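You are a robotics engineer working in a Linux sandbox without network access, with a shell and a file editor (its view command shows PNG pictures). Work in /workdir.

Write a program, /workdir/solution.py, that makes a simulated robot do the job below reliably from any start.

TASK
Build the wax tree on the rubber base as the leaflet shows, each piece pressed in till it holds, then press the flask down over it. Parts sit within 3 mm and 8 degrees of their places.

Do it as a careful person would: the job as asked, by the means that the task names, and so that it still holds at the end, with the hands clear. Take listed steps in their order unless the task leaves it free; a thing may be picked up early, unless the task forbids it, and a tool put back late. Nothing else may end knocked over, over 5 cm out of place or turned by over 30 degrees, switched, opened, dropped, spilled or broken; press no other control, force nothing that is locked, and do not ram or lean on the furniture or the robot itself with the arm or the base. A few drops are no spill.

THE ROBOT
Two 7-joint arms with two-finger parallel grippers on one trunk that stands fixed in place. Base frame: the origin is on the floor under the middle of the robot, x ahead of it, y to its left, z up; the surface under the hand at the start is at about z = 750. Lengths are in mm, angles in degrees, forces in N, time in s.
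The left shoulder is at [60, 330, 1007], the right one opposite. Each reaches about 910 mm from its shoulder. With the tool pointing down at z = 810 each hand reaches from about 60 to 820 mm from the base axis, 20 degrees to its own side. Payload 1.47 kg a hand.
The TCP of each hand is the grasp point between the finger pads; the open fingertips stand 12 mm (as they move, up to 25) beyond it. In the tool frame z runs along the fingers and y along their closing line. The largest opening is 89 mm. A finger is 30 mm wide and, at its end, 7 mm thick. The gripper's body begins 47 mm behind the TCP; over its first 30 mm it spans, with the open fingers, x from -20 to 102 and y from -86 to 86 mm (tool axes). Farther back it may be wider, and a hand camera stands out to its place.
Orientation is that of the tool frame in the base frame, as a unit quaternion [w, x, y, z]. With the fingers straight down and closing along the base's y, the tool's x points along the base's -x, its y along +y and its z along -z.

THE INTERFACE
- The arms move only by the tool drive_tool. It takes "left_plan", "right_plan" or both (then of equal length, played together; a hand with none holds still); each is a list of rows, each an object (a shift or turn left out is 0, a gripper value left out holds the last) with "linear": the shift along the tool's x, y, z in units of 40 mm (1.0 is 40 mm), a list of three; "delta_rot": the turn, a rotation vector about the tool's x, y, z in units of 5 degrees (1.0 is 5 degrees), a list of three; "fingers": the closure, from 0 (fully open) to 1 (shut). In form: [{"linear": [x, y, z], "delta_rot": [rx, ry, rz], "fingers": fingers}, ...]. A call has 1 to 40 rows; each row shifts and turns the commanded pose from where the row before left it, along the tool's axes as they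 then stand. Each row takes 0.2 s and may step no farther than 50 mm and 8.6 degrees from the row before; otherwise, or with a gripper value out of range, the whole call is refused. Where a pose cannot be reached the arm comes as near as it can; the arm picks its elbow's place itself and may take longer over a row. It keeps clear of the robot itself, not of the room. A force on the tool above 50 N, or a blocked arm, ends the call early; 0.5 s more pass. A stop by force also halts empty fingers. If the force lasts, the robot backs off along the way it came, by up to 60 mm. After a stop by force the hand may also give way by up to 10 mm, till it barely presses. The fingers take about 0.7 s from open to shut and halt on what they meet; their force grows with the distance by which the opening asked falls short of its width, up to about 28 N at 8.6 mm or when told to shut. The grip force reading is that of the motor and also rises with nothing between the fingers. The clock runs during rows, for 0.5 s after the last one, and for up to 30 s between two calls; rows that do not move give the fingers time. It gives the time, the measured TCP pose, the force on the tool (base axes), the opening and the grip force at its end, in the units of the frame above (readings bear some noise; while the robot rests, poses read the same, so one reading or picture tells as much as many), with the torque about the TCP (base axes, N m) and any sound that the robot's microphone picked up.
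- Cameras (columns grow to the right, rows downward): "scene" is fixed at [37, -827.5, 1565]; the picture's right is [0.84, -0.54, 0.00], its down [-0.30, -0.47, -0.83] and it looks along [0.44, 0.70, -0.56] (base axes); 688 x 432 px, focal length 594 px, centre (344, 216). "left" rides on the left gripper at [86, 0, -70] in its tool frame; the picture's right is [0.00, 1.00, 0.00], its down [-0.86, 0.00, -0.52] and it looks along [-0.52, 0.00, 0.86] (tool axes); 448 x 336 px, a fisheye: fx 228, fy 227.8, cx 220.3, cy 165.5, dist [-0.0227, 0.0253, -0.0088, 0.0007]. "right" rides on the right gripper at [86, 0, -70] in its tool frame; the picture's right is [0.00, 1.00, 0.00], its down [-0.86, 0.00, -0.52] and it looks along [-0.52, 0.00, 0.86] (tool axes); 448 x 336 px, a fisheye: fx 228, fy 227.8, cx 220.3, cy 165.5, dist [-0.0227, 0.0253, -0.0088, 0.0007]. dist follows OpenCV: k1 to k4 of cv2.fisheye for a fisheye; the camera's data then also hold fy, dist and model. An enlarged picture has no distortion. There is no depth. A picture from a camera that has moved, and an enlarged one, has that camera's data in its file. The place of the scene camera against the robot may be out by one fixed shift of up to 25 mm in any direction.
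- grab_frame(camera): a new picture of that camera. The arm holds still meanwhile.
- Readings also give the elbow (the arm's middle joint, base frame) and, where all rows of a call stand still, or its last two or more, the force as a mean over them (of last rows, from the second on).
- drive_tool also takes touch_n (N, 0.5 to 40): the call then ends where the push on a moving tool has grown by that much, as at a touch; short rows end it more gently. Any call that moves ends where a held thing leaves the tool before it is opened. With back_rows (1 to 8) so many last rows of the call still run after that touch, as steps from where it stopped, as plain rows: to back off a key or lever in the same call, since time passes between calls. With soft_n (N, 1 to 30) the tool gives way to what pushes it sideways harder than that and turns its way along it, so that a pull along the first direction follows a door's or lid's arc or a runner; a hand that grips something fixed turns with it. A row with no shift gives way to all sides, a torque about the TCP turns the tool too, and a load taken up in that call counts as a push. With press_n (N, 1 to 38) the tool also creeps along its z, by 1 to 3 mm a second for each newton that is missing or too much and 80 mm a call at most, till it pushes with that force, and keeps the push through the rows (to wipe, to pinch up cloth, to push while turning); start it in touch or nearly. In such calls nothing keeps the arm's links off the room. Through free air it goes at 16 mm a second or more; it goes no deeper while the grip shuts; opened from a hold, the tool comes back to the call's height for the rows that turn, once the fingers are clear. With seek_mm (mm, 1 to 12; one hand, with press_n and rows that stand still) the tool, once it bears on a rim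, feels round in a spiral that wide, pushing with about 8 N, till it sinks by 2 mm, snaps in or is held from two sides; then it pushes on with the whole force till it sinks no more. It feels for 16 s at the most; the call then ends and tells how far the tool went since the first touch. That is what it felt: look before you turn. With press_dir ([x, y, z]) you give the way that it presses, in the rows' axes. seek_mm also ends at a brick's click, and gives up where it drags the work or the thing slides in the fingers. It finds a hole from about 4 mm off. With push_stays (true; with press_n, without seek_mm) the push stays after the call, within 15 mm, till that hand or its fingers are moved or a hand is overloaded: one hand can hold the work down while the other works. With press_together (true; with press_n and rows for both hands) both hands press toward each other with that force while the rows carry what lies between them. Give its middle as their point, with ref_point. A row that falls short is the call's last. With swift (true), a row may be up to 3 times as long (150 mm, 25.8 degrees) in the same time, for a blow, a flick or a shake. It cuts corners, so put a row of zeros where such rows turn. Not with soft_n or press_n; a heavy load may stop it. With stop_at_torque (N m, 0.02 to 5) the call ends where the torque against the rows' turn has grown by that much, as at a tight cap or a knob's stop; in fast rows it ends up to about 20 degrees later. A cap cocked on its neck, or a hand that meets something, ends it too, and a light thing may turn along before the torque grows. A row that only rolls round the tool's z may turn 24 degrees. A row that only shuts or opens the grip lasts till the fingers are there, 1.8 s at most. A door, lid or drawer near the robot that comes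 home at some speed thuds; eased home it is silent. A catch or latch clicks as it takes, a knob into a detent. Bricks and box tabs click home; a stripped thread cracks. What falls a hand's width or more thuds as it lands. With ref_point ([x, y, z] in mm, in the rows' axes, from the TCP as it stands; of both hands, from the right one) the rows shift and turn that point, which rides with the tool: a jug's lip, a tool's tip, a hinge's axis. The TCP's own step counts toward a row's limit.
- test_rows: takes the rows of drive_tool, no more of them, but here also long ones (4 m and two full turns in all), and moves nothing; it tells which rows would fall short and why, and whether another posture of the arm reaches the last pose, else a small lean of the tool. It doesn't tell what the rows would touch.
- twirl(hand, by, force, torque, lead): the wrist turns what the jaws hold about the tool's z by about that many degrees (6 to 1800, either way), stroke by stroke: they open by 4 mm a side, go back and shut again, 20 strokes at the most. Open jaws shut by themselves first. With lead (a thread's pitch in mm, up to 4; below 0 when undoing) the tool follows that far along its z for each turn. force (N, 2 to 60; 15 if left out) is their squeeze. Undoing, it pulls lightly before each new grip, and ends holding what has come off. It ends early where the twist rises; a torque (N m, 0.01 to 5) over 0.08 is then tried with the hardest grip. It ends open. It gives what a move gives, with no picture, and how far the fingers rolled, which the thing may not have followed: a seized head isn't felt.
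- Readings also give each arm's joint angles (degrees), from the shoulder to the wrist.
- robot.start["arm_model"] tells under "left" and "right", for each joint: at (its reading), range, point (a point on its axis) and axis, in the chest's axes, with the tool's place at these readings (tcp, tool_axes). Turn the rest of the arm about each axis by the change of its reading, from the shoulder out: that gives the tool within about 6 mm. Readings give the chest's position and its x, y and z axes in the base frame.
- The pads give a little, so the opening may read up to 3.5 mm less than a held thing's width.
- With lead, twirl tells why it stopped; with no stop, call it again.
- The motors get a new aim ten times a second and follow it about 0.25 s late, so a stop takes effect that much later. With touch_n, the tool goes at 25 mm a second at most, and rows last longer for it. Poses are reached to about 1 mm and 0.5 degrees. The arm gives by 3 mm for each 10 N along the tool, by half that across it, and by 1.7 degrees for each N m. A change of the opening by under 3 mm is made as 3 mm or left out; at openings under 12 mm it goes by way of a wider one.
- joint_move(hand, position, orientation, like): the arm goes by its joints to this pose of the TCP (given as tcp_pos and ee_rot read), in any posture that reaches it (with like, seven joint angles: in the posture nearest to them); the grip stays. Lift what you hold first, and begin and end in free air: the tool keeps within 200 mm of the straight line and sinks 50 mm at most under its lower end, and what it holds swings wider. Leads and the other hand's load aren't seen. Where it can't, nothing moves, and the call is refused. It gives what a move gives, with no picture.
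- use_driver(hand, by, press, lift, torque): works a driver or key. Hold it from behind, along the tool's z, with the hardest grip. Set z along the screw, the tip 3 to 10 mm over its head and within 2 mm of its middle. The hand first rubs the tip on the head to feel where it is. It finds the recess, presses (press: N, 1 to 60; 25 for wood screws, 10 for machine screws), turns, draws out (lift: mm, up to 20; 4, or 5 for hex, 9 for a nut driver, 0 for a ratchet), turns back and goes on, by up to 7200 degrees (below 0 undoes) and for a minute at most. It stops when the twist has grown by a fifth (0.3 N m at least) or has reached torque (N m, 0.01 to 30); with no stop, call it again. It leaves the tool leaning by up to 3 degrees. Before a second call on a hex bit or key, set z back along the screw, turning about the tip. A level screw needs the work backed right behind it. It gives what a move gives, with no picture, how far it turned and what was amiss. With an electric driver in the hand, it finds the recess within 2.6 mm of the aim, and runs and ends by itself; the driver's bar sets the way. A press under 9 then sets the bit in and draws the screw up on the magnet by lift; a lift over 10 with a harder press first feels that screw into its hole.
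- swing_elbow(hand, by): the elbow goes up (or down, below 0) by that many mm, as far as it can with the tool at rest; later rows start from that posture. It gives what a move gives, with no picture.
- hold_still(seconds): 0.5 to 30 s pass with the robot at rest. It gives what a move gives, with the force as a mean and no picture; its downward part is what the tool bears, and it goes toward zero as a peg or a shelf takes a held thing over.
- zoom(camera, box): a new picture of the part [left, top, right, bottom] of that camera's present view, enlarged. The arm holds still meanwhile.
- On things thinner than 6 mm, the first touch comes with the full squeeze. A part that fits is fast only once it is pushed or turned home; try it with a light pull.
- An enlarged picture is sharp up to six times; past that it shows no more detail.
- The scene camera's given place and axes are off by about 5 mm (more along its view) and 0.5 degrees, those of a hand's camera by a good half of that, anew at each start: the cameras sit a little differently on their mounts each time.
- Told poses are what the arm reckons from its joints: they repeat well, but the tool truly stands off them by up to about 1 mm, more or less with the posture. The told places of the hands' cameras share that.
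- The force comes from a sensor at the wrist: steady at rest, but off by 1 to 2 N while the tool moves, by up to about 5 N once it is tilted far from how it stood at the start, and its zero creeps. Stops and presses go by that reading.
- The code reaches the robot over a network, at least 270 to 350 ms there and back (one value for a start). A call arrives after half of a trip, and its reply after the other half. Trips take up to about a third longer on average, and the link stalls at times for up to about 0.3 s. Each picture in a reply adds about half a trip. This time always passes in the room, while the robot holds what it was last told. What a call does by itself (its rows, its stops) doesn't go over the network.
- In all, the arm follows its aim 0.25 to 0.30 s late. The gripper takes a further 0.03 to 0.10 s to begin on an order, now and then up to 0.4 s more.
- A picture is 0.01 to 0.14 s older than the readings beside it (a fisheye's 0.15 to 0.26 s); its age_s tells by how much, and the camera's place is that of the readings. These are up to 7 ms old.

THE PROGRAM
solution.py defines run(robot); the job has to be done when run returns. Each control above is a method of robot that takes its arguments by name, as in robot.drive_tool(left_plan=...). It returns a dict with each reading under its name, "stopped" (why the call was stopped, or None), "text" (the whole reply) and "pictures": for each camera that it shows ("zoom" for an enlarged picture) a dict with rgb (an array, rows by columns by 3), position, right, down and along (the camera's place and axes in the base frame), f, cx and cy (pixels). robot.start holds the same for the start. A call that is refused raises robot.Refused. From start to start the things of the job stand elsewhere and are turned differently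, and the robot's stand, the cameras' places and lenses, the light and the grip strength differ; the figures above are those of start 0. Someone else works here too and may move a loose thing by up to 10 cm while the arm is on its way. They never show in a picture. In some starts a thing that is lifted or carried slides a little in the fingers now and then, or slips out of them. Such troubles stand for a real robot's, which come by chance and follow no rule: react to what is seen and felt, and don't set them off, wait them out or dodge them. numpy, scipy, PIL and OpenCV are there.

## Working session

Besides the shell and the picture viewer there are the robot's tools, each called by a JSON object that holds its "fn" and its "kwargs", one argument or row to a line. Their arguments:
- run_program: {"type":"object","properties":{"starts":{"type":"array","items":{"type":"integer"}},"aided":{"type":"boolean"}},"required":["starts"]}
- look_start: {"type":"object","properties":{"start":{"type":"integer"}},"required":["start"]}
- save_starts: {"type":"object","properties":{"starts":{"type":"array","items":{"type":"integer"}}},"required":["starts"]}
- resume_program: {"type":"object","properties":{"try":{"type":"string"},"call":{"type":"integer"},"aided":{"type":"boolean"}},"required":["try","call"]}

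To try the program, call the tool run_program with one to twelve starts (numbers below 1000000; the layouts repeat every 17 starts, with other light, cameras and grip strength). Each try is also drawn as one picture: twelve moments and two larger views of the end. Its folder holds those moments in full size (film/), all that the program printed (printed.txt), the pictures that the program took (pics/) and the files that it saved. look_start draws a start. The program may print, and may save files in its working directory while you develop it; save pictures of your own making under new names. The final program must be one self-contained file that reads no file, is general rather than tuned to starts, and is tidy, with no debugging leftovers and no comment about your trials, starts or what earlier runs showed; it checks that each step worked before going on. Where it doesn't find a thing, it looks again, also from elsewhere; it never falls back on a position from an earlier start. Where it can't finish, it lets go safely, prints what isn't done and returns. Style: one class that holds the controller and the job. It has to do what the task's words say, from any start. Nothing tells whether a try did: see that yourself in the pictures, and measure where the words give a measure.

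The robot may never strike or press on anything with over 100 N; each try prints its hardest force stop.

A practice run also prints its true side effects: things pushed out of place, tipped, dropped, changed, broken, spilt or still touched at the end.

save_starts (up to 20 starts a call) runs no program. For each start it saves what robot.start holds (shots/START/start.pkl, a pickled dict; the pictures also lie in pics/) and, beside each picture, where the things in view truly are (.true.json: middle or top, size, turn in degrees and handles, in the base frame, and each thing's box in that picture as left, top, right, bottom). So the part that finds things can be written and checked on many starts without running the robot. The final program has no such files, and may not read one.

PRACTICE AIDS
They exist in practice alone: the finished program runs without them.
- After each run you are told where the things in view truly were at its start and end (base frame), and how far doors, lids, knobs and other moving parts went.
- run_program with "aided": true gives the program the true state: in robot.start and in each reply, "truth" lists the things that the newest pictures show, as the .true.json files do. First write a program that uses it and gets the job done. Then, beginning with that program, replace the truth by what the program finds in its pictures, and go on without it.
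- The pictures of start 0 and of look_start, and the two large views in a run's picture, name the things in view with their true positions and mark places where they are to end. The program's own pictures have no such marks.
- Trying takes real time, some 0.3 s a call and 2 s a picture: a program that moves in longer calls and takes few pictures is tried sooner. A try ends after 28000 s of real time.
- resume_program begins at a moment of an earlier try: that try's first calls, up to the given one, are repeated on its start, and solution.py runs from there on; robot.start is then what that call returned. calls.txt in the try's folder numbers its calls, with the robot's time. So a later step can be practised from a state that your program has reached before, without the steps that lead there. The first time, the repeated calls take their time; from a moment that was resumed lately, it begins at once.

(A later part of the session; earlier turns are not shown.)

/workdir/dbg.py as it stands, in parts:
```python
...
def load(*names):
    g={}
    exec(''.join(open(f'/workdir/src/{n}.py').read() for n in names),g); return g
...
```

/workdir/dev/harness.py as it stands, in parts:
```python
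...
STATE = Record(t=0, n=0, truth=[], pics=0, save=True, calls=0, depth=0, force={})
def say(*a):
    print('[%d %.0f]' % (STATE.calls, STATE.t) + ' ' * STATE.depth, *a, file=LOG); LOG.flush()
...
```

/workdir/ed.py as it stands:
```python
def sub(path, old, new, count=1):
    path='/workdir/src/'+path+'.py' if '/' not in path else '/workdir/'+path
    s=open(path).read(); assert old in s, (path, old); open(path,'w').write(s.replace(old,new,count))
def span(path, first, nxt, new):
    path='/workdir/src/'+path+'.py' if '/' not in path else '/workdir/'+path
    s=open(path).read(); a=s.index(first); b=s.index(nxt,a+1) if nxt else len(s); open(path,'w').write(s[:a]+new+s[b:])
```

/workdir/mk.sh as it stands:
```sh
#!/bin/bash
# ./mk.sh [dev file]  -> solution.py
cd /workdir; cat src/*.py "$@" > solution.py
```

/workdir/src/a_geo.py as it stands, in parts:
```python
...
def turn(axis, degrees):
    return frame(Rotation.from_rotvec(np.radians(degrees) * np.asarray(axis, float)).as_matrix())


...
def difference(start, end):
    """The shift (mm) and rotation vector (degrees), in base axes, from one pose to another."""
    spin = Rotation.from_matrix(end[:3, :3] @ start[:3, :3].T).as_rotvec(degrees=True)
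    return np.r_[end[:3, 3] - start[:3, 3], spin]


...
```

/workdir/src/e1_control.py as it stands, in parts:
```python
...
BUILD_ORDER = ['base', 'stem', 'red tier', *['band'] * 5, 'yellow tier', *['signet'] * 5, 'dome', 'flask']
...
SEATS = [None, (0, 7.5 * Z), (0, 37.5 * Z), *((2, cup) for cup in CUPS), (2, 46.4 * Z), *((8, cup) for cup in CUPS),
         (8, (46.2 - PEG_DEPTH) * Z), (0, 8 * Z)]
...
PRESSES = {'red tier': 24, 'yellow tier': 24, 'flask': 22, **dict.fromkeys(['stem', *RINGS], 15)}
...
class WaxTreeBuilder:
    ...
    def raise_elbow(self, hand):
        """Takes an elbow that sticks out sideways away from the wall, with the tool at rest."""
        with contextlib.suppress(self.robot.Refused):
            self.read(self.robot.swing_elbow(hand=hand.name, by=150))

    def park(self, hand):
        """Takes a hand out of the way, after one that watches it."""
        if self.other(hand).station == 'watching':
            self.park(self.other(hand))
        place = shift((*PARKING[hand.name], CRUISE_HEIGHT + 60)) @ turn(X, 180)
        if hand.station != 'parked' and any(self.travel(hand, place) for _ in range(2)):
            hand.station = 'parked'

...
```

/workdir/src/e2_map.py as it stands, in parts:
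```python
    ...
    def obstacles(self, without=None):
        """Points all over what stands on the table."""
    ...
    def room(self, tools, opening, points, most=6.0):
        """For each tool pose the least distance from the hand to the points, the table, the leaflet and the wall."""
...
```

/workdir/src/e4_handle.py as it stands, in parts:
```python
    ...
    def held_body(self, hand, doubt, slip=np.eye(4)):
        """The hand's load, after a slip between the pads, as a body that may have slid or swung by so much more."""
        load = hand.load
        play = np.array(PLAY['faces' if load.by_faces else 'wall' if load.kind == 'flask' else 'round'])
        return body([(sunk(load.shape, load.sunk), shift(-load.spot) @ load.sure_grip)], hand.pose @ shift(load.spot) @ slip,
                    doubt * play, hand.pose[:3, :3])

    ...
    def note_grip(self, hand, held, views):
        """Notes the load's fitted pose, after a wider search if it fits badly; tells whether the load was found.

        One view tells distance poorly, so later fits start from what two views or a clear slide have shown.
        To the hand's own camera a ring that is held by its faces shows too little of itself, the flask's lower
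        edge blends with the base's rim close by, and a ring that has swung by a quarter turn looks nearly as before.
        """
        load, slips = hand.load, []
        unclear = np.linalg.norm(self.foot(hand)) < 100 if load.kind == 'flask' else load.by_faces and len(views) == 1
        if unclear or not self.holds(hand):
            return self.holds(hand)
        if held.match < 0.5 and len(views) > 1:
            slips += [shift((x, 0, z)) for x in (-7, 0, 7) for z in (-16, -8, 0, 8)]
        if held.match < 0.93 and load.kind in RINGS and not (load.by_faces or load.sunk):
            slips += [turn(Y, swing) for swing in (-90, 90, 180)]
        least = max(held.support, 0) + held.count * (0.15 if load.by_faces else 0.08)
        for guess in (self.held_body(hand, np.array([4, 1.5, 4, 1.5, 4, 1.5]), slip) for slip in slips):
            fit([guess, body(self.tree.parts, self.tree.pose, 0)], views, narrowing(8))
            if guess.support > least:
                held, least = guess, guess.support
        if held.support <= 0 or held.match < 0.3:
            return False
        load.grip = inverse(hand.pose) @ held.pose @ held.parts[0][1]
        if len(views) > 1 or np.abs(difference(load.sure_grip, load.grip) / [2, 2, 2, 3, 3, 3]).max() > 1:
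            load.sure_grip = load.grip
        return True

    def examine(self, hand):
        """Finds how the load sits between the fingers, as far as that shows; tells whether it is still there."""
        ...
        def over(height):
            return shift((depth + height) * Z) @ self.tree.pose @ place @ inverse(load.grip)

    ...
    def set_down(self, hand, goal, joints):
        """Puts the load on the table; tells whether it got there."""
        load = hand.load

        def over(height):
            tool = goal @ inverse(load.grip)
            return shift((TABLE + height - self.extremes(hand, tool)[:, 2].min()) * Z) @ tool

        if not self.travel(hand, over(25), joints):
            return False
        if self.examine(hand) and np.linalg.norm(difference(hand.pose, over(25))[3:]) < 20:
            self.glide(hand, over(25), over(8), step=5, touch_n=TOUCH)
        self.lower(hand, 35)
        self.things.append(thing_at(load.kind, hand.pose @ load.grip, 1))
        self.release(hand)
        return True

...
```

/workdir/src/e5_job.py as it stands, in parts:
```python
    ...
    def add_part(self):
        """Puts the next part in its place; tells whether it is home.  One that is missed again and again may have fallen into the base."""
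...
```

View /workdir/v/m.jpg

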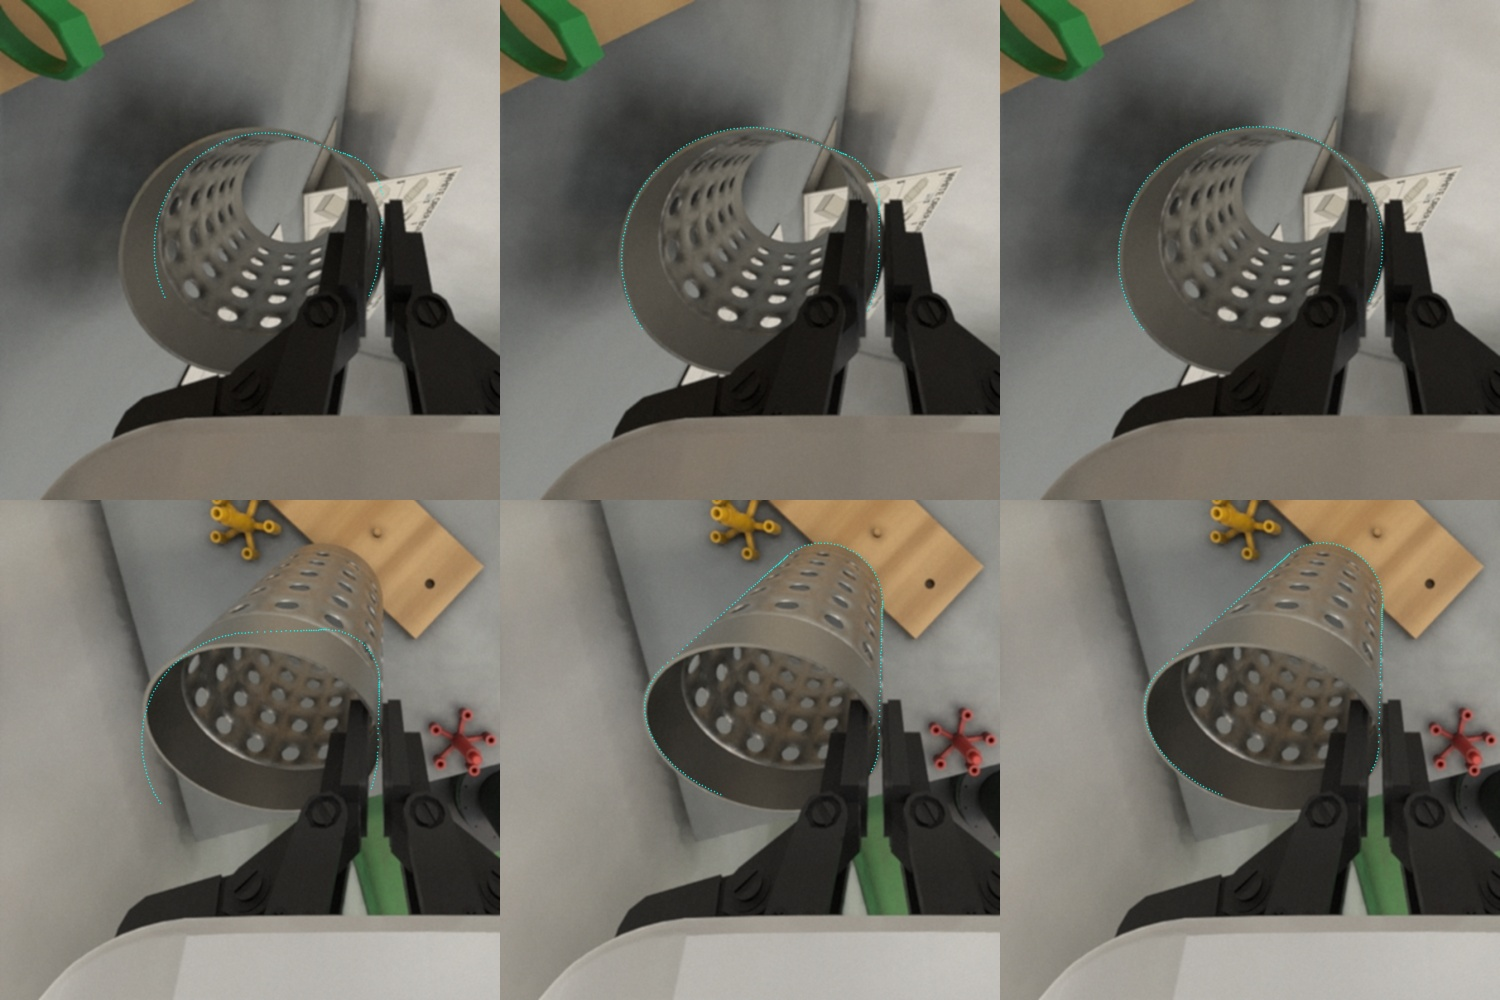

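```bash
cd /workdir && cat > /tmp/e.py <<'EOF'
from ed import *
sub('e4_handle','''        load, slips = hand.load, []
''','''        load, slips, doubt = hand.load, [], (4, 1.5, 4, 1.5, 4, 1.5)
''')
sub('e4_handle','''        if held.match < 0.5 and len(views) > 1:
            slips +=''','''        if held.match < 0.5 and load.kind == 'flask':
            slips, doubt = [turn(Y, swing) for swing in range(-40, 41, 20)], (4, 4, 4, 8, 4, 6)
        elif held.match < 0.5 and len(views) > 1:
            slips +=''')
sub('e4_handle','''self.held_body(hand, np.array([4, 1.5, 4, 1.5, 4, 1.5]), slip)''','''self.held_body(hand, np.array(doubt), slip)''')
sub('e4_handle','''        if self.examine(hand) and np.linalg.norm(difference(hand.pose, over(25))[3:]) < 20:
            self.glide''','''        if (self.examine(hand) and np.linalg.norm(difference(hand.pose, over(25))[3:]) < (45 if load.kind == 'flask' else 20)
                and self.room(over(25)[None], hand.opening, self.obstacles())[0] > 0):
            self.glide''')
EOF
PYTHONPATH=.:$PYTHONPATH python3 /tmp/e.py; grep -h "GRIP" runs/05[15]_start*/log.txt | wc -l; for r in runs/05[158]_start*; do awk '/=== part/{k=$NF} k=="flask" && /fit (examine|sight_up)/{print FILENAME, $0}' $r/log.txt; done | awk '{print $1,$2,$5,$(NF-8)}' | sort -k4 | head -30
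```

```text
149
runs/058_start53/log.txt [63 examine m0.16
runs/058_start70/log.txt [63 examine m0.18
runs/058_start36/log.txt [63 examine m0.19
runs/058_start72/log.txt [80 examine m0.25
runs/058_start72/log.txt [71 examine m0.35
runs/051_start58/log.txt [1015 examine m0.39
runs/051_start59/log.txt [1179 examine m0.47
runs/055_start71/log.txt [1513 sight_up m0.64
runs/051_start58/log.txt [1021 examine m0.71
runs/051_start52/log.txt [900 sight_up m0.73
runs/051_start55/log.txt [837 examine m0.73
runs/051_start59/log.txt [1130 examine m0.73
runs/055_start66/log.txt [905 examine m0.74
runs/051_start52/log.txt [891 sight_up m0.75
runs/058_start61/log.txt [63 examine m0.75
runs/058_start70/log.txt [100 sight_up m0.75
runs/051_start56/log.txt [819 sight_up m0.76
runs/055_start70/log.txt [877 examine m0.76
runs/058_start70/log.txt [93 examine m0.76
runs/051_start61/log.txt [982 sight_up m0.77
runs/055_start69/log.txt [975 examine m0.77
runs/055_start70/log.txt [1036 sight_up m0.77
runs/058_start70/log.txt [98 sight_up m0.77
runs/051_start52/log.txt [854 examine m0.78
runs/051_start52/log.txt [884 examine m0.78
runs/051_start61/log.txt [980 sight_up m0.78
runs/051_start62/log.txt [1300 examine m0.78
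runs/058_start36/log.txt [100 sight_up m0.78
runs/058_start36/log.txt [98 sight_up m0.78
runs/051_start52/log.txt [897 sight_up m0.79
```

```bash
cd /workdir && for r in 058_start53 058_start70 058_start36; do echo == $r; awk -F'[][ ]' '$2>=50 && $2<=110' runs/$r/log.txt | cut -c1-170; done; echo; awk -F'[][ ]' '$2>=1005 && $2<=1030' runs/051_start58/log.txt | cut -c1-170
```

```text
== 058_start53
[57 134]   fit sight_thing | m1.08 n0 s0 -0.6 -0.4 -0.7 0.0 0.0 -0.1
[59 138]   fit sight_thing | m0.94 n0 s0 -0.2 0.3 -0.1 0.0 0.0 0.0
[61 142]  pick True l [751.7 -36.6 837.2] o6.9 F[ 1.9 -1.8  0.5] (12s)
[63 145]   fit examine | m0.16 n0 s-0 -0.7 -0.1 0.6 0.3 4.6 -1.3
[63 145]   GRIP !! lost m0.16 [0. 0. 0. 0. 0. 0.]
[63 145]  lift True l [751.6 -36.8 861.6] o6.9 F[ 1.9 -1.6 -2.8] (3s)
[69 161]   fit examine | m0.97 n0 s0 -1.1 0.3 3.2 -0.1 -0.5 -0.8
[69 161]   GRIP True m0.97 [-1.6  0.3  3.2 -0.1 -0.5 -0.8]
[71 168]    touch row 14
[71 168]   lower True l [ 644.4 -100.1  911.3] o6.3 F[ 0.6 -0.5 -1.7] tip[-311.3 -253.3  148.9] (1s)
[73 171]  set_down True l [640.3 -86.  937.4] o11.9 F[ 0.6 -0.4  0.4] (10s)
[73 171] move True l [640.3 -86.  937.4] o11.9 F[ 0.6 -0.4  0.4] (25s)
[73 171] === part 1 flask
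[79 182] locate  flask [ 603.1 -118.9  825. ] tilt 0 s0.47 m0.67 (18s)
[79 182] route  flask home 1 grasps left z[ 0.1 -0.3 -1. ] take[ 45  50   0  56 -11  62  49] put[  2  35   0  79  15  61 -79] (33s)
[87 214]   fit sight_thing | m1.07 n0 s0 -0.2 0.7 -2.2 -0.3 -0.1 0.3
[89 218]   fit sight_thing | m0.96 n0 s0 0.0 -0.1 -0.0 0.0 -0.0 -0.0
[91 222]  pick True l [ 599.8 -160.4  902.5] o6.3 F[0.2 1.  0.4] (12s)
[93 225]   fit examine | m0.81 n0 s0 -1.1 0.3 1.9 0.4 0.4 -0.3
[93 225]  lift True l [ 600.4 -160.6  927.1] o6.3 F[-0.3  0.  -3.1] (3s)
[99 235]   fit tree_stays | m1.00 n111 s111 -0.1 1.0 -0.0 0.0 0.0 -0.3
[101 238]   fit sight_up | m0.98 n51 s50 0.0 -0.5 0.0 0.0 0.0 0.0 | m0.83 n0 s0 -1.4 0.5 3.2 0.2 0.2 -0.1
[103 243]   fit sight_up | m0.98 n58 s56 0.2 -0.1 0.0 0.0 -0.0 -0.0 | m0.82 n0 s0 -0.0 -0.0 -0.1 0.0 0.1 -0.1
[105 248]   fit sight_up | m0.97 n71 s68 -0.2 -0.0 0.0 0.0 -0.0 -0.0 | m0.92 n0 s0 -0.8 0.0 0.1 0.2 0.9 -0.5
[107 251]   fit sight_up | m0.98 n113 s110 0.1 0.1 -0.0 0.0 0.0 -0.0 | m0.87 n0 s0 -0.2 0.1 0.7 0.1 0.1 0.0
[109 254]   fit sight_up | m0.98 n120 s117 0.1 0.1 -0.0 -0.0 0.0 -0.0 | m0.88 n0 s0 -0.9 0.0 0.0 0.3 0.7 -0.5
== 058_start70
[57 129]   fit sight_thing | m1.07 n0 s0 -2.2 -1.0 -0.5 -0.0 -0.0 -0.2
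[59 133]   fit sight_thing | m0.96 n0 s0 0.0 0.1 -0.1 -0.0 -0.0 -0.1
[61 137]  pick True l [750.9 -36.7 837.3] o6.8 F[ 1.   0.9 -1.2] (12s)
[63 140]   fit examine | m0.18 n0 s-0 -0.7 0.1 0.7 0.8 4.8 -1.9
[63 140]   GRIP !! lost m0.18 [0. 0. 0. 0. 0. 0.]
[63 140]  lift True l [751.1 -36.9 862.8] o6.8 F[ 0.8  0.7 -4.7] (3s)
[69 157]   fit examine | m0.99 n0 s0 -1.1 0.4 3.0 -0.1 -0.1 -1.7
[69 157]   GRIP True m0.99 [-2.5 -1.5  3.1 -0.1 -0.1 -1.7]
[71 164]    touch row 13
[71 164]   lower True l [ 644.  -100.5  912. ] o6.4 F[ 0.6  0.5 -2.6] tip[-312.6 -254.1   -0.7] (1s)
[73 168]  set_down True l [639.9 -85.6 938.6] o12.1 F[ 0.5  0.5 -0.3] (12s)
[73 168] move True l [639.9 -85.6 938.6] o12.1 F[ 0.5  0.5 -0.3] (28s)
[73 168] === part 1 flask
[79 179] locate  flask [ 604.5 -118.3  825. ] tilt 0 s0.52 m0.66 (20s)
[79 179] route  flask home 1 grasps left z[ 0.1 -0.3 -1. ] take[44 44  0 66 -8 55 33] put[  2  35   0  79  15  61 -79] (32s)
[87 211]   fit sight_thing | m1.06 n0 s0 -0.6 1.7 -1.8 0.0 -0.3 0.3
[89 215]   fit sight_thing | m0.96 n0 s0 -0.5 -0.0 -0.0 0.0 0.0 -0.0
[91 219]  pick True l [ 588.9 -157.6  903.1] o5.9 F[ 0.7 -0.5  0.3] (11s)
[93 221]   fit examine | m0.76 n0 s0 -1.3 0.2 1.7 0.8 0.1 -0.0
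[93 221]  lift True l [ 588.8 -157.5  927.7] o5.9 F[ 0.3  0.  -3.7] (2s)
[96 228]   fit tree_stays | m1.00 n107 s107 1.0 2.1 -0.0 0.0 0.0 -0.1
[98 231]   fit sight_up | m1.00 n50 s50 0.2 -0.7 0.0 0.0 -0.0 -0.0 | m0.77 n0 s0 -1.1 0.6 2.5 0.5 0.1 -0.1
[100 236]   fit sight_up | m1.00 n57 s57 -0.3 -0.7 0.0 0.0 -0.0 -0.0 | m0.75 n0 s0 -0.1 -0.0 -0.0 0.0 0.1 0.0
[102 241]   fit sight_up | m0.97 n71 s68 -0.3 0.4 0.0 0.0 -0.0 -0.0 | m0.89 n0 s0 -1.3 -0.2 2.2 0.2 3.2 -0.4
[104 245]   fit sight_up | m0.97 n112 s108 -0.0 -0.3 0.0 0.0 -0.0 0.0 | m0.81 n0 s0 -0.1 0.2 0.4 0.0 0.1 -0.0
[106 247]   fit sight_up | m0.98 n120 s117 0.2 -0.1 0.0 0.0 0.0 -0.0 | m0.83 n0 s0 -0.1 0.2 0.4 0.0 0.1 -0.0
[108 255]   lower False l [708.  250.6 912.4] o5.9 F[ 0.6 -0.1 -3.7] tip[-0.3  1.   7. ] (2s)
[109 255]   fit sight_up | m0.99 n124 s122 -0.1 0.3 0.0 0.0 -0.0 -0.1 | m0.82 n0 s0 -0.1 0.2 0.4 0.2 0.1 0.0
[109 255]   sits True l [708.  250.5 912.3] o5.9 F[ 0.6 -0.1 -3.7] tip[-0.4  0.6  6.9] (0s)
[109 255]  insert True l [708.  250.5 912.3] o5.9 F[ 0.6 -0.1 -3.7] (25s)
== 058_start36
[57 134]   fit sight_thing | m1.10 n0 s0 -0.5 0.2 -0.4 0.0 -0.0 -0.1
[59 138]   fit sight_thing | m0.93 n0 s0 -0.0 0.3 -0.1 0.0 0.0 0.0
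[61 143]  pick True l [760.  -28.9 836.8] o6.8 F[-0.2  0.1 -6. ] (11s)
[63 145]   fit examine | m0.19 n0 s-0 1.4 -0.4 -0.5 1.8 5.6 -1.3
[63 145]   GRIP !! lost m0.19 [0. 0. 0. 0. 0. 0.]
[63 145]  lift True l [759.5 -28.6 861.7] o7.3 F[ 0.  -0.5 -9.2] (3s)
[69 162]   fit examine | m1.03 n0 s0 -0.8 0.2 2.2 -0.1 -0.4 -1.2
[69 162]   GRIP True m1.03 [-1.6  0.3  2.3 -0.1 -0.4 -1.2]
[71 169]    touch row 13
[71 169]   lower True l [638.6 -91.6 910.3] o6.8 F[-0.6 -0.3 -4.8] tip[-311.1 -253.4  149.4] (1s)
[73 172]  set_down True l [631.  -78.3 936.7] o12.3 F[-1.  -0.4 -2.9] (10s)
[73 172] move True l [631.  -78.3 936.7] o12.3 F[-1.  -0.4 -2.9] (24s)
[73 172] === part 1 flask
[79 184] locate  flask [ 603.9 -119.   825. ] tilt 0 s0.55 m0.70 (30s)
[79 184] route  flask home 1 grasps left z[ 0.1 -0.3 -1. ] take[44 44  0 66 -8 55 33] put[  2  34   0  79  15  61 -79] (11s)
[87 214]   fit sight_thing | m1.12 n0 s0 -0.2 2.3 -1.3 0.1 -0.3 0.1
[89 218]   fit sight_thing | m1.01 n0 s0 -0.4 -0.3 -0.0 0.0 0.0 -0.0
[91 222]  pick True l [ 589.3 -158.1  903.2] o5.9 F[-0.9 -1.1 -0.8] (13s)
[93 225]   fit examine | m0.85 n0 s0 -0.1 0.1 0.4 -0.0 -0.0 -0.0
[93 225]  lift True l [ 588.8 -158.1  927.9] o5.9 F[-0.8 -0.7 -5.1] (2s)
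[96 232]   fit tree_stays | m0.97 n113 s108 0.3 0.2 -0.0 0.0 0.0 -0.3
[98 235]   fit sight_up | m1.00 n54 s54 0.1 -0.2 0.0 0.0 -0.0 -0.0 | m0.78 n0 s0 -1.2 0.4 2.6 0.4 0.5 0.1
[98 235]   GRIP True m0.78 [ 0.2 -0.8  2.2  0.4  0.5  0.1]
[100 240]   fit sight_up | m0.98 n60 s58 -0.2 0.0 0.0 0.0 -0.0 0.0 | m0.78 n0 s0 -0.1 -0.0 0.2 0.0 -0.0 -0.0
[102 245]   fit sight_up | m0.97 n71 s68 0.1 -0.0 0.0 0.0 -0.0 -0.0 | m0.94 n0 s0 -1.0 -0.4 3.3 -0.4 2.6 0.0
[104 249]   fit sight_up | m0.97 n119 s113 0.1 0.1 0.0 0.0 0.0 -0.0 | m0.86 n0 s0 -0.1 0.0 0.2 -0.0 0.1 -0.1
[106 252]   fit sight_up | m0.98 n122 s118 -0.0 0.1 0.0 0.0 -0.0 -0.0 | m0.87 n0 s0 0.1 -0.0 -0.4 -0.2 -0.1 -0.0
[108 254]   fit sight_up | m0.98 n124 s120 0.3 0.1 0.0 0.0 0.0 -0.0 | m0.86 n0 s0 0.1 -0.0 -0.3 -0.1 -0.0 -0.1
[110 263]   lower False l [707.6 247.5 912.7] o5.9 F[ 0.  -0.2 -4. ] tip[-0.   0.6  6.9] (2s)

[1009 2093]   fit sight_thing | m0.62 n0 s0 -1.2 0.9 -0.1 0.0 -0.1 -0.9
[1011 2096]   fit sight_thing | m0.61 n0 s0 -0.0 0.2 -0.0 -0.0 0.0 -0.0
[1013 2101]  pick True l [478.3 -90.9 829.6] o6.1 F[ 0.6  0.1 -0.8] (16s)
[1015 2103]   fit examine | m0.39 n0 s-0 1.6 -0.1 -2.5 0.8 1.4 0.8
[1015 2103]   GRIP !! lost m0.39 [0. 0. 0. 0. 0. 0.]
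[1015 2103]  lift True l [478.3 -91.1 854.9] o6.5 F[ 0.8  0.8 -4.1] (3s)
[1021 2118]   fit examine | m0.71 n0 s0 -1.0 0.3 2.0 0.3 5.7 0.2
[1023 2125]    touch row 17
[1023 2125]   lower True l [456.6 138.2 908.7] o5.4 F[-0.9 -0.1 -2.2] tip[-153.2  -10.3  146.5] (3s)
[1025 2128]  set_down True l [444.6 134.6 935.7] o12.9 F[-1.  -0.1 -0.1] (18s)
[1025 2128] move True l [444.6 134.6 935.7] o12.9 F[-1.  -0.1 -0.1] (37s)
[1025 2128] === part 15 flask
[1030 2135] locate  flask [451.8 179.2 825. ] tilt 0 s0.47 m0.58 (8s)
[1030 2135] route  flask home 15 grasps left room 6.0 6.0 ease 25 z[-0.  0. -1.] take[ 19   2   0 125   0  52 109] put[ 12  27   0  88   0  63 105] (17s)
```

```bash
cd /workdir && cat > dev/flask.py <<'EOF'



BUILD_ORDER[1], BUILD_ORDER[-1] = BUILD_ORDER[-1], BUILD_ORDER[1]; SEATS[1] = SEATS[-1]
PRESSES['stem'] = 22
MOST_SNAGS = 3
MISSES = 1
_find_flask = find_flask
def find_flask(view, may_lean): return _find_flask(view, STATE.calls > 50)
def experiment(b):
    b.raise_elbow(b.hands[0])
    b.add_part(); say('mounts', *['%.2f %s' % (h.mount_match, h.mount[:3, 3]) for h in b.hands]); say('flask', b.add_part())
    for h in b.hands: b.park(h)
EOF
./mk.sh dev/harness.py dev/flask.py
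```

```text
(no output)
```

{"fn": "run_program", "kwargs": {
  "starts": [72,53,58,55],
  "aided": true
}}

```text
start 72: the program ran to its end; ended at 304 s after 144 calls; force stops 0; side effects: none; picture: runs/059_start72/film.png
truly, at the start (base frame, mm): rubber sprue base middle [628.0, 33.0, 762.0], turned -95.0 degrees; wax stem middle [429.0, 141.0, 756.0], turned -71.0 degrees; red wax tier middle [415.0, 214.0, 778.0], turned 101.0 degrees; wax band middle [488.0, -70.0, 772.0], turned -95.0 degrees; wax band middle [523.0, -122.0, 772.0], turned -95.0 degrees; wax band middle [568.0, -77.0, 772.0], turned -95.0 degrees; wax band middle [603.0, -129.0, 772.0], turned -95.0 degrees; wax band middle [647.0, -85.0, 772.0], turned -95.0 degrees; yellow wax tier middle [659.0, 360.0, 778.0], turned 12.0 degrees; wax signet middle [432.0, 62.0, 753.0], turned -54.0 degrees; wax signet middle [517.0, 113.0, 753.0], turned 95.0 degrees; wax signet middle [537.0, 11.0, 753.0], turned -30.0 degrees; wax signet middle [461.0, -268.0, 753.0], turned -35.0 degrees; wax signet middle [736.0, 98.0, 753.0], turned 84.0 degrees; wax dome middle [473.0, -196.0, 754.0], turned 137.0 degrees; perforated flask middle [650.0, -258.0, 794.0], turned -138.0 degrees
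truly, at the end (base frame, mm): rubber sprue base middle [628.0, 33.0, 762.0], turned -95.0 degrees; wax stem middle [429.0, 141.0, 756.0], turned -71.0 degrees; red wax tier middle [415.0, 214.0, 778.0], turned 101.0 degrees; wax band middle [488.0, -70.0, 772.0], turned -95.0 degrees; wax band middle [523.0, -122.0, 772.0], turned -95.0 degrees; wax band middle [568.0, -77.0, 772.0], turned -95.0 degrees; wax band middle [603.0, -129.0, 772.0], turned -95.0 degrees; wax band middle [647.0, -85.0, 772.0], turned -95.0 degrees; yellow wax tier middle [659.0, 360.0, 778.0], turned 12.0 degrees; wax signet middle [432.0, 62.0, 753.0], turned -54.0 degrees; wax signet middle [517.0, 113.0, 753.0], turned 95.0 degrees; wax signet middle [537.0, 11.0, 753.0], turned -30.0 degrees; wax signet middle [461.0, -268.0, 753.0], turned -35.0 degrees; wax signet middle [736.0, 98.0, 753.0], turned 84.0 degrees; wax dome middle [473.0, -196.0, 754.0], turned 137.0 degrees; perforated flask middle [628.0, 33.0, 833.0], turned 1.0 degrees

start 53: the program ran to its end; ended at 298 s after 133 calls; force stops 0; side effects: none; picture: runs/059_start53/film.png
truly, at the start (base frame, mm): rubber sprue base middle [749.0, 255.0, 762.0], turned 171.0 degrees; wax stem middle [608.0, 224.0, 756.0], turned -63.0 degrees; red wax tier middle [565.0, 505.0, 778.0], turned -116.0 degrees; wax band middle [535.0, 124.0, 772.0], turned -90.0 degrees; wax band middle [575.0, 76.0, 772.0], turned -90.0 degrees; wax band middle [615.0, 124.0, 772.0], turned -90.0 degrees; wax band middle [655.0, 76.0, 772.0], turned -90.0 degrees; yellow wax tier middle [621.0, 399.0, 787.0], turned 151.0 degrees; wax signet middle [613.0, -10.0, 753.0], turned -133.0 degrees; wax signet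 middle [538.0, 268.0, 753.0], turned 53.0 degrees; wax signet middle [486.0, 72.0, 753.0], turned 125.0 degrees; wax signet middle [493.0, -12.0, 753.0], turned -159.0 degrees; wax signet middle [563.0, 200.0, 753.0], turned 164.0 degrees; wax dome middle [552.0, -29.0, 754.0], turned 12.0 degrees; perforated flask middle [819.0, -90.0, 794.0], turned -133.0 degrees; white order box left lid wing middle [524.0, -311.0, 751.0], turned to 0.0 degrees (shut 90.0, open 0.0)
truly, at the end (base frame, mm): rubber sprue base middle [750.0, 255.0, 762.0], turned 171.0 degrees; wax stem middle [608.0, 224.0, 756.0], turned -63.0 degrees; red wax tier middle [565.0, 505.0, 778.0], turned -116.0 degrees; wax band middle [535.0, 124.0, 772.0], turned -90.0 degrees; wax band middle [575.0, 76.0, 772.0], turned -90.0 degrees; wax band middle [615.0, 124.0, 772.0], turned -90.0 degrees; wax band middle [655.0, 76.0, 772.0], turned -90.0 degrees; wax band middle [695.0, 124.0, 772.0], turned -90.0 degrees; yellow wax tier middle [621.0, 399.0, 787.0], turned 151.0 degrees; wax signet middle [613.0, -10.0, 753.0], turned -133.0 degrees; wax signet middle [538.0, 268.0, 753.0], turned 53.0 degrees; wax signet middle [486.0, 72.0, 753.0], turned 125.0 degrees; wax signet middle [493.0, -12.0, 753.0], turned -159.0 degrees; wax signet middle [563.0, 200.0, 753.0], turned 164.0 degrees; wax dome middle [552.0, -29.0, 754.0], turned 12.0 degrees; perforated flask middle [750.0, 255.0, 833.0], turned -29.0 degrees
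truly, parts that move: white order box left lid wing turns from 90 (shut) to 0 (open) degrees: 0 at the start, 0 to 0 on the way, 0 at the end; white order box lid flap turns from 90 (shut) to 0 (open) degrees: 0 at the start, 0 to 0 on the way, 0 at the end; white order box left side turns from 90 (shut) to 0 (open) degrees: 0 at the start, 0 to 0 on the way, 0 at the end; white order box right lid wing turns from 90 (shut) to 0 (open) degrees: 0 at the start, 0 to 0 on the way, 0 at the end

start 58: the program ran to its end; ended at 301 s after 133 calls; force stops 0; side effects: none; picture: runs/059_start58/film.png
truly, at the start (base frame, mm): rubber sprue base middle [598.0, 198.0, 762.0], turned -80.0 degrees; wax stem middle [384.0, 485.0, 756.0], turned -33.0 degrees; red wax tier middle [632.0, 434.0, 792.0], turned 84.0 degrees; wax band middle [400.0, 66.0, 772.0], turned -93.0 degrees; wax band middle [438.0, 16.0, 772.0], turned -93.0 degrees; wax band middle [480.0, 62.0, 772.0], turned -93.0 degrees; wax band middle [518.0, 12.0, 772.0], turned -93.0 degrees; wax band middle [560.0, 58.0, 772.0], turned -93.0 degrees; yellow wax tier middle [413.0, 203.0, 773.0], turned -119.0 degrees; wax signet middle [633.0, -41.0, 753.0], turned 70.0 degrees; wax signet middle [510.0, -72.0, 753.0], turned 6.0 degrees; wax signet middle [552.0, -68.0, 753.0], turned -131.0 degrees; wax signet middle [332.0, 14.0, 753.0], turned 174.0 degrees; wax signet middle [518.0, 301.0, 753.0], turned -110.0 degrees; wax dome middle [588.0, -132.0, 754.0], turned 99.0 degrees; perforated flask middle [393.0, -102.0, 794.0], turned -69.0 degrees
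truly, at the end (base frame, mm):

start 55: the program ran to its end; ended at 315 s after 143 calls; force stops 0; side effects: none; picture: runs/059_start55/film.png
truly, at the start (base frame, mm): rubber sprue base middle [628.0, 33.0, 762.0], turned -95.0 degrees; wax stem middle [429.0, 141.0, 756.0], turned -71.0 degrees; red wax tier middle [416.0, 213.0, 778.0], turned 101.0 degrees; wax band middle [488.0, -70.0, 772.0], turned -95.0 degrees; wax band middle [523.0, -122.0, 772.0], turned -95.0 degrees; wax band middle [568.0, -78.0, 772.0], turned -95.0 degrees; wax band middle [603.0, -129.0, 772.0], turned -95.0 degrees; wax band middle [647.0, -85.0, 772.0], turned -95.0 degrees; yellow wax tier middle [659.0, 360.0, 778.0], turned 12.0 degrees; wax signet middle [432.0, 62.0, 753.0], turned -54.0 degrees; wax signet middle [517.0, 113.0, 753.0], turned 95.0 degrees; wax signet middle [537.0, 11.0, 753.0], turned -30.0 degrees; wax signet middle [461.0, -268.0, 753.0], turned -35.0 degrees; wax signet middle [736.0, 98.0, 753.0], turned 84.0 degrees; wax dome middle [473.0, -196.0, 754.0], turned 137.0 degrees; perforated flask middle [650.0, -259.0, 794.0], turned -138.0 degrees
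truly, at the end (base frame, mm): rubber sprue base middle [628.0, 33.0, 762.0], turned -95.0 degrees; wax stem middle [429.0, 141.0, 756.0], turned -71.0 degrees; red wax tier middle [416.0, 213.0, 778.0], turned 101.0 degrees; wax band middle [488.0, -70.0, 772.0], turned -95.0 degrees; wax band middle [523.0, -122.0, 772.0], turned -95.0 degrees; wax band middle [568.0, -78.0, 772.0], turned -95.0 degrees; wax band middle [603.0, -129.0, 772.0], turned -95.0 degrees; wax band middle [647.0, -85.0, 772.0], turned -95.0 degrees; yellow wax tier middle [659.0, 360.0, 778.0], turned 12.0 degrees; wax signet middle [432.0, 62.0, 753.0], turned -54.0 degrees; wax signet middle [517.0, 113.0, 753.0], turned 95.0 degrees; wax signet middle [537.0, 11.0, 753.0], turned -30.0 degrees; wax signet middle [461.0, -268.0, 753.0], turned -35.0 degrees; wax signet middle [736.0, 98.0, 753.0], turned 84.0 degrees; wax dome middle [473.0, -196.0, 754.0], turned 137.0 degrees; perforated flask middle [628.0, 33.0, 833.0], turned -2.0 degrees
```

```bash
cd /workdir && for r in 72 53 58 55; do echo == $r; awk -F'[][ ]' '$2>=50' runs/059_start$r/log.txt | grep -v "sight_up\|sight_thing" | cut -c1-170; done
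```

```text
== 72
[50 100] locate  base [628.8  34.1 762. ] tilt 0 s1.00 m1.00 (9s)
[50 100] mounts 0.74 [ 0.6 -2.8  0.7] 0.71 [1.7 0.5 4.6]
[50 100] === part 1 flask
[56 111] locate  flask [ 649.9 -258.2  794.5] tilt 90 s0.60 m0.59 (12s)
[56 111] route  flask table None rough_grasps left z[ 0.5 -0.1 -0.9] take[  84   60  -44   88 -121   30  -83] put[-34 -24  45 154  58  21 -53] (2s)
[69 147]  pick True l [ 596.  -193.2  837.4] o6.8 F[ 0.7  0.6 -0.3] (13s)
[71 149]   fit examine | m0.36 n0 s-0 -1.1 0.2 1.5 -1.1 -2.3 -1.5
[71 149]   GRIP True m0.36 [  7.8 -22.8  -7.4   7.7   1.    5.4]
[71 149]  lift True l [ 596.  -192.6  862.3] o6.8 F[ 1.   0.4 -2.9] (5s)
[81 174]   fit examine | m0.28 n0 s-0 -1.8 -0.8 -2.5 0.3 4.0 -1.7
[81 174]   GRIP True m0.28 [ 65.   24.9  31.6 -10.4  28.4  -0.6]
[83 184]    touch row 14
[83 184]   lower True l [486.2 277.5 914.6] o5.6 F[ 0.2 -0.3 -3.1] tip[-133.9  285.3   -1.7] (3s)
[85 186]  set_down True l [486.2 277.1 945. ] o12.8 F[ 0.2 -0.3 -0.4] (27s)
[85 186] move True l [486.2 277.1 945. ] o12.8 F[ 0.2 -0.3 -0.4] (45s)
[85 186] === part 1 flask
[92 198] locate  flask [494.4 317.5 825. ] tilt 0 s0.48 m0.67 (13s)
[92 198] route  flask home 1 grasps left z[ 0.  0. -1.] take[ 45   7 -43 121   6  53  73] put[  -4   36   40   83  -24   68 -126] (2s)
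[102 223]  pick True l [536.1 306.3 903.4] o5.2 F[-0.3 -0.3 -0.2] (11s)
[104 226]   fit examine | m0.88 n0 s0 -0.8 0.1 0.2 -0.4 -0.1 -0.5
[104 226]  lift True l [536.4 307.1 928.3] o5.2 F[ 0.4 -0.6 -3.8] (2s)
[107 234]   fit tree_stays | m0.93 n61 s55 -0.2 -1.8 0.0 -0.0 0.0 0.2
[121 262]   lower False l [616.9  74.  912.6] o5.2 F[-0.2  0.1 -1.4] tip[ 0.3 -0.   8.7] (3s)
[122 262]   sits True l [616.8  74.  912.6] o5.2 F[-0.2  0.1 -1.4] tip[0.4 0.2 8.7] (0s)
[122 262]  insert True l [616.8  74.  912.6] o5.2 F[-0.2  0.1 -1.4] (29s)
[131 282]    heard: snap 22.0 [('heard', 'snap')]
[131 282]   press None l [630.4  31.3 921.2] o65.2 F[-7.3  4.3 23.3] (2s)
[132 284]   !! stopped drive_tool stopped in row 2 (left hand): the held thing left the tool; the commanded pose is now the measured one
[134 287]  press_flask None l [629.3  36.5 958.3] o50.0 F[-0.1 -0.3 -0.2] (12s)
[135 287] move True l [629.4  36.3 958.2] o50.0 F[-0.1 -0.3 -0.2] (56s)
[135 287] flask True
[144 303] END
== 53
[61 137]  pick True l [751.2 -36.2 837. ] o6.9 F[ 1.7 -1.8  0.5] (13s)
[63 139]   fit examine | m0.18 n0 s-0 -1.2 0.1 0.3 0.2 4.9 -1.4
[63 139]   GRIP True m0.18 [ -5.3 -26.   -8.1   9.    0.7  -6.4]
[63 139]  lift True l [751.4 -36.5 861.2] o6.9 F[ 1.9 -2.1 -2.6] (4s)
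[69 157]   fit examine | m0.16 n0 s-0 -2.2 0.1 0.3 -0.6 -2.3 -1.2
[69 157]   GRIP True m0.16 [ 2.2 23.9 11.4 -8.  -1.2  5.9]
[71 166]    touch row 14
[71 166]   lower True l [643.7 -99.8 911.8] o6.3 F[ 1.1 -0.4 -1.5] tip[-311.7 -254.4   -1.2] (2s)
[73 170]  set_down True l [638.4 -86.3 938.2] o11.9 F[ 0.8 -0.4  0.1] (22s)
[73 170] move True l [638.4 -86.3 938.2] o11.9 F[ 0.8 -0.4  0.1] (39s)
[73 170] === part 1 flask
[79 181] locate  flask [ 605.1 -120.1  825. ] tilt 0 s0.48 m0.68 (12s)
[79 181] route  flask home 1 grasps left z[ 0.1 -0.3 -1. ] take[44 45  0 65 -8 56 33] put[  2  35   0  79  15  61 -79] (9s)
[91 218]  pick True l [ 591.  -160.   902.6] o5.9 F[0.3 0.4 0.4] (14s)
[93 220]   fit examine | m0.86 n0 s0 -0.6 0.4 2.2 0.6 0.3 0.3
[93 220]  lift True l [ 590.8 -159.9  927.6] o5.9 F[-0.1  0.3 -3. ] (2s)
[96 227]   fit tree_stays | m0.85 n116 s90 0.1 0.9 -0.0 0.0 0.0 -0.3
[98 230]   GRIP True m0.80 [ 4.8  1.6  5.7 -0.7  2.1  1.3]
[112 259]   lower False l [708.3 247.2 916.7] o5.6 F[ 0.1  0.1 -1.6] tip[-0.2 -0.6  7.7] (4s)
[113 259]   sits True l [708.  247.3 916.7] o5.6 F[ 0.1  0.1 -1.6] tip[-0.3 -0.1  7.7] (0s)
[113 259]  insert True l [708.  247.3 916.7] o5.6 F[ 0.1  0.1 -1.6] (33s)
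[122 279]    heard: snap 22.0 [('heard', 'snap')]
[122 279]   press None l [749.2 256.2 919.9] o65.7 F[-8.5  1.4 22.7] (2s)
[124 283]   !! stopped drive_tool stopped in row 1 (left hand): the held thing left the tool; the commanded pose is now the measured one
[125 285]  press_flask None l [747.7 256.4 961.6] o50.5 F[-0.1  0.3  0.1] (12s)
[126 285] move True l [747.8 256.5 961.7] o50.5 F[-0.1  0.3  0.1] (64s)
[126 285] flask True
[133 298] END
== 58
[51 109] locate  flask [ 392.1 -102.3  794.5] tilt 90 s0.61 m0.60 (14s)
[51 109] route  flask table None rough_grasps left z[ 0.4 -0.3 -0.9] take[ 21  52   0  82  66  91 -21] put[ 21  20  39 114 -52  32  67] (2s)
[63 143]  pick True l [474.9 -80.8 834. ] o6.1 F[ 1.4  0.9 -0.1] (12s)
[65 145]   fit examine | m0.33 n0 s-0 0.3 -0.0 -0.1 0.1 -0.5 0.3
[65 145]   GRIP True m0.33 [  1.8 -21.   -7.9   7.5  -1.    4.7]
[65 145]  lift True l [474.5 -81.4 859.2] o6.5 F[ 1.1  0.7 -3.7] (5s)
[72 163]   fit examine | m0.38 n0 s-0 -1.4 -0.1 2.0 -0.6 9.0 -0.9
[72 163]   GRIP True m0.38 [ 6.6 20.5 16.4 -7.9  5.7 -3.7]
[74 173]    touch row 18
[74 173]   lower True l [ 402.8 -175.8  909.7] o6.1 F[-0.1 -0.3 -1.7] tip[-168.  -337.3   -3.7] (3s)
[76 176]  set_down True l [ 391.8 -168.9  936.3] o12.9 F[-0.7  0.   0.3] (22s)
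[76 176] move True l [ 391.8 -168.9  936.3] o12.9 F[-0.7  0.   0.3] (39s)
[76 176] === part 1 flask
[83 189] locate  flask [ 429.2 -142.2  825. ] tilt 0 s0.48 m0.63 (13s)
[83 189] route  flask home 1 grasps left z[ 0. -0. -1.] take[ 76  40 -40  79  26  69 124] put[ 12  26   0  90   0  62 102] (11s)
[95 228]  pick True l [ 472.  -140.9  902.7] o5.4 F[-1.   0.2  0.6] (16s)
[97 230]   fit examine | m0.94 n0 s0 0.0 0.0 3.0 -0.8 0.3 0.3
[97 230]   GRIP True m0.94 [ 0.9  1.9  3.6 -0.8  0.3  0.3]
[97 230]  lift True l [ 472.4 -141.   927.7] o5.4 F[-0.4 -0.2 -3.2] (3s)
[100 236]   fit tree_stays | m0.52 n151 s42 -0.5 -1.5 0.0 -0.0 -0.0 0.4
[112 262]   lower False l [638.2 197.3 914.5] o5.4 F[-0.3  0.3 -2.5] tip[ 0.1 -0.6  7.5] (4s)
[113 262]   sits True l [638.4 197.3 914.4] o5.4 F[-0.3  0.3 -2.5] tip[ 0.1 -0.6  7.5] (0s)
[113 262]  insert True l [638.4 197.3 914.4] o5.4 F[-0.3  0.3 -2.5] (27s)
[122 282]    heard: snap 22.0 [('heard', 'snap')]
[122 282]   press None l [598.5 195.4 919.4] o63.9 F[-7.2  1.4 23. ] (2s)
[123 284]   !! stopped drive_tool stopped in row 2 (left hand): the held thing left the tool; the commanded pose is now the measured one
[125 288]  press_flask None l [596.4 199.5 959.1] o50.3 F[-0.2  0.3  0.2] (12s)
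[126 288] move True l [596.3 199.4 959.1] o50.3 F[-0.2  0.3  0.2] (61s)
[126 288] flask True
[133 300] END
== 55
[55 116] locate  flask [ 650.4 -259.   794.5] tilt 90 s0.58 m0.58 (13s)
[55 116] route  flask table None rough_grasps left z[ 0.5 -0.1 -0.9] take[  84   61  -44   88 -120   30  -83] put[-34 -24  45 154  58  21 -53] (2s)
[68 153]  pick True l [ 597.2 -193.5  836.9] o6.8 F[-1.6 -0.4 -0.6] (14s)
[70 156]   fit examine | m0.29 n0 s-0 -0.7 0.2 0.6 -1.0 -2.3 -1.6
[70 156]   GRIP True m0.29 [  8.5 -24.7  -7.8   9.1   0.8   5.1]
[70 156]  lift True l [ 596.9 -193.2  862.2] o7.1 F[-2.1 -0.2 -2.7] (5s)
[80 181]   fit examine | m0.31 n0 s-0 -1.1 -0.3 -1.6 0.3 4.2 -1.5
[80 181]   GRIP True m0.31 [ 47.4  24.4  29.5 -10.3  21.8  -1.5]
[82 191]    touch row 16
[82 191]   lower True l [483.7 278.6 912. ] o5.6 F[ 0.1 -0.2 -2.4] tip[-132.5  286.4   -3.2] (3s)
[84 194]  set_down True l [480.6 279.1 942. ] o12.8 F[ 0.1 -0.2  0. ] (26s)
[84 194] move True l [480.6 279.1 942. ] o12.8 F[ 0.1 -0.2  0. ] (45s)
[84 194] === part 1 flask
[91 206] locate  flask [496.  318.4 825. ] tilt 0 s0.53 m0.69 (14s)
[91 206] route  flask home 1 grasps left z[ 0.  0. -1.] take[ 44   7 -43 121   6  53  72] put[  -5   36   40   84  -24   68 -126] (3s)
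[101 231]  pick True l [536.8 306.9 902.5] o5.6 F[ 0.7 -0.2  0.1] (11s)
[103 233]   fit examine | m0.85 n0 s0 -0.8 0.1 2.3 -0.7 -0.2 -0.5
[103 233]   GRIP True m0.85 [-1.6  1.9  2.8 -0.7 -0.2 -0.5]
[103 233]  lift True l [536.8 306.7 927.7] o5.6 F[ 0.3  0.2 -3.4] (2s)
[106 242]   fit tree_stays | m0.97 n59 s56 1.2 -0.6 0.0 -0.0 0.0 0.2
[120 271]   lower False l [615.8  73.4 912.4] o5.6 F[ 0.2  0.2 -3.2] tip[-0.1  0.1  7.2] (4s)
[121 271]   sits True l [615.8  73.5 912.4] o5.6 F[ 0.2  0.2 -3.2] tip[ 0.1 -0.2  7.3] (0s)
[121 271]  insert True l [615.8  73.5 912.4] o5.6 F[ 0.2  0.2 -3.2] (32s)
[130 292]    heard: snap 22.0 [('heard', 'snap')]
[130 292]   press None l [629.4  32.3 920.3] o64.8 F[-6.8  3.7 22.2] (2s)
[132 296]   !! stopped drive_tool stopped in row 1 (left hand): the held thing left the tool; the commanded pose is now the measured one
[133 298]  press_flask None l [628.6  33.2 963. ] o49.6 F[0.3 0.3 0.2] (15s)
[134 298] move True l [628.6  33.2 963. ] o49.6 F[0.3 0.3 0.2] (64s)
[134 298] flask True
[143 315] END
```

```bash
cd /workdir && mkdir -p bak/src_060 && cp src/*.py bak/src_060/ && ./mk.sh dev/harness.py && awk 'length>140' src/*.py | head
```

```text
(no output)
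```

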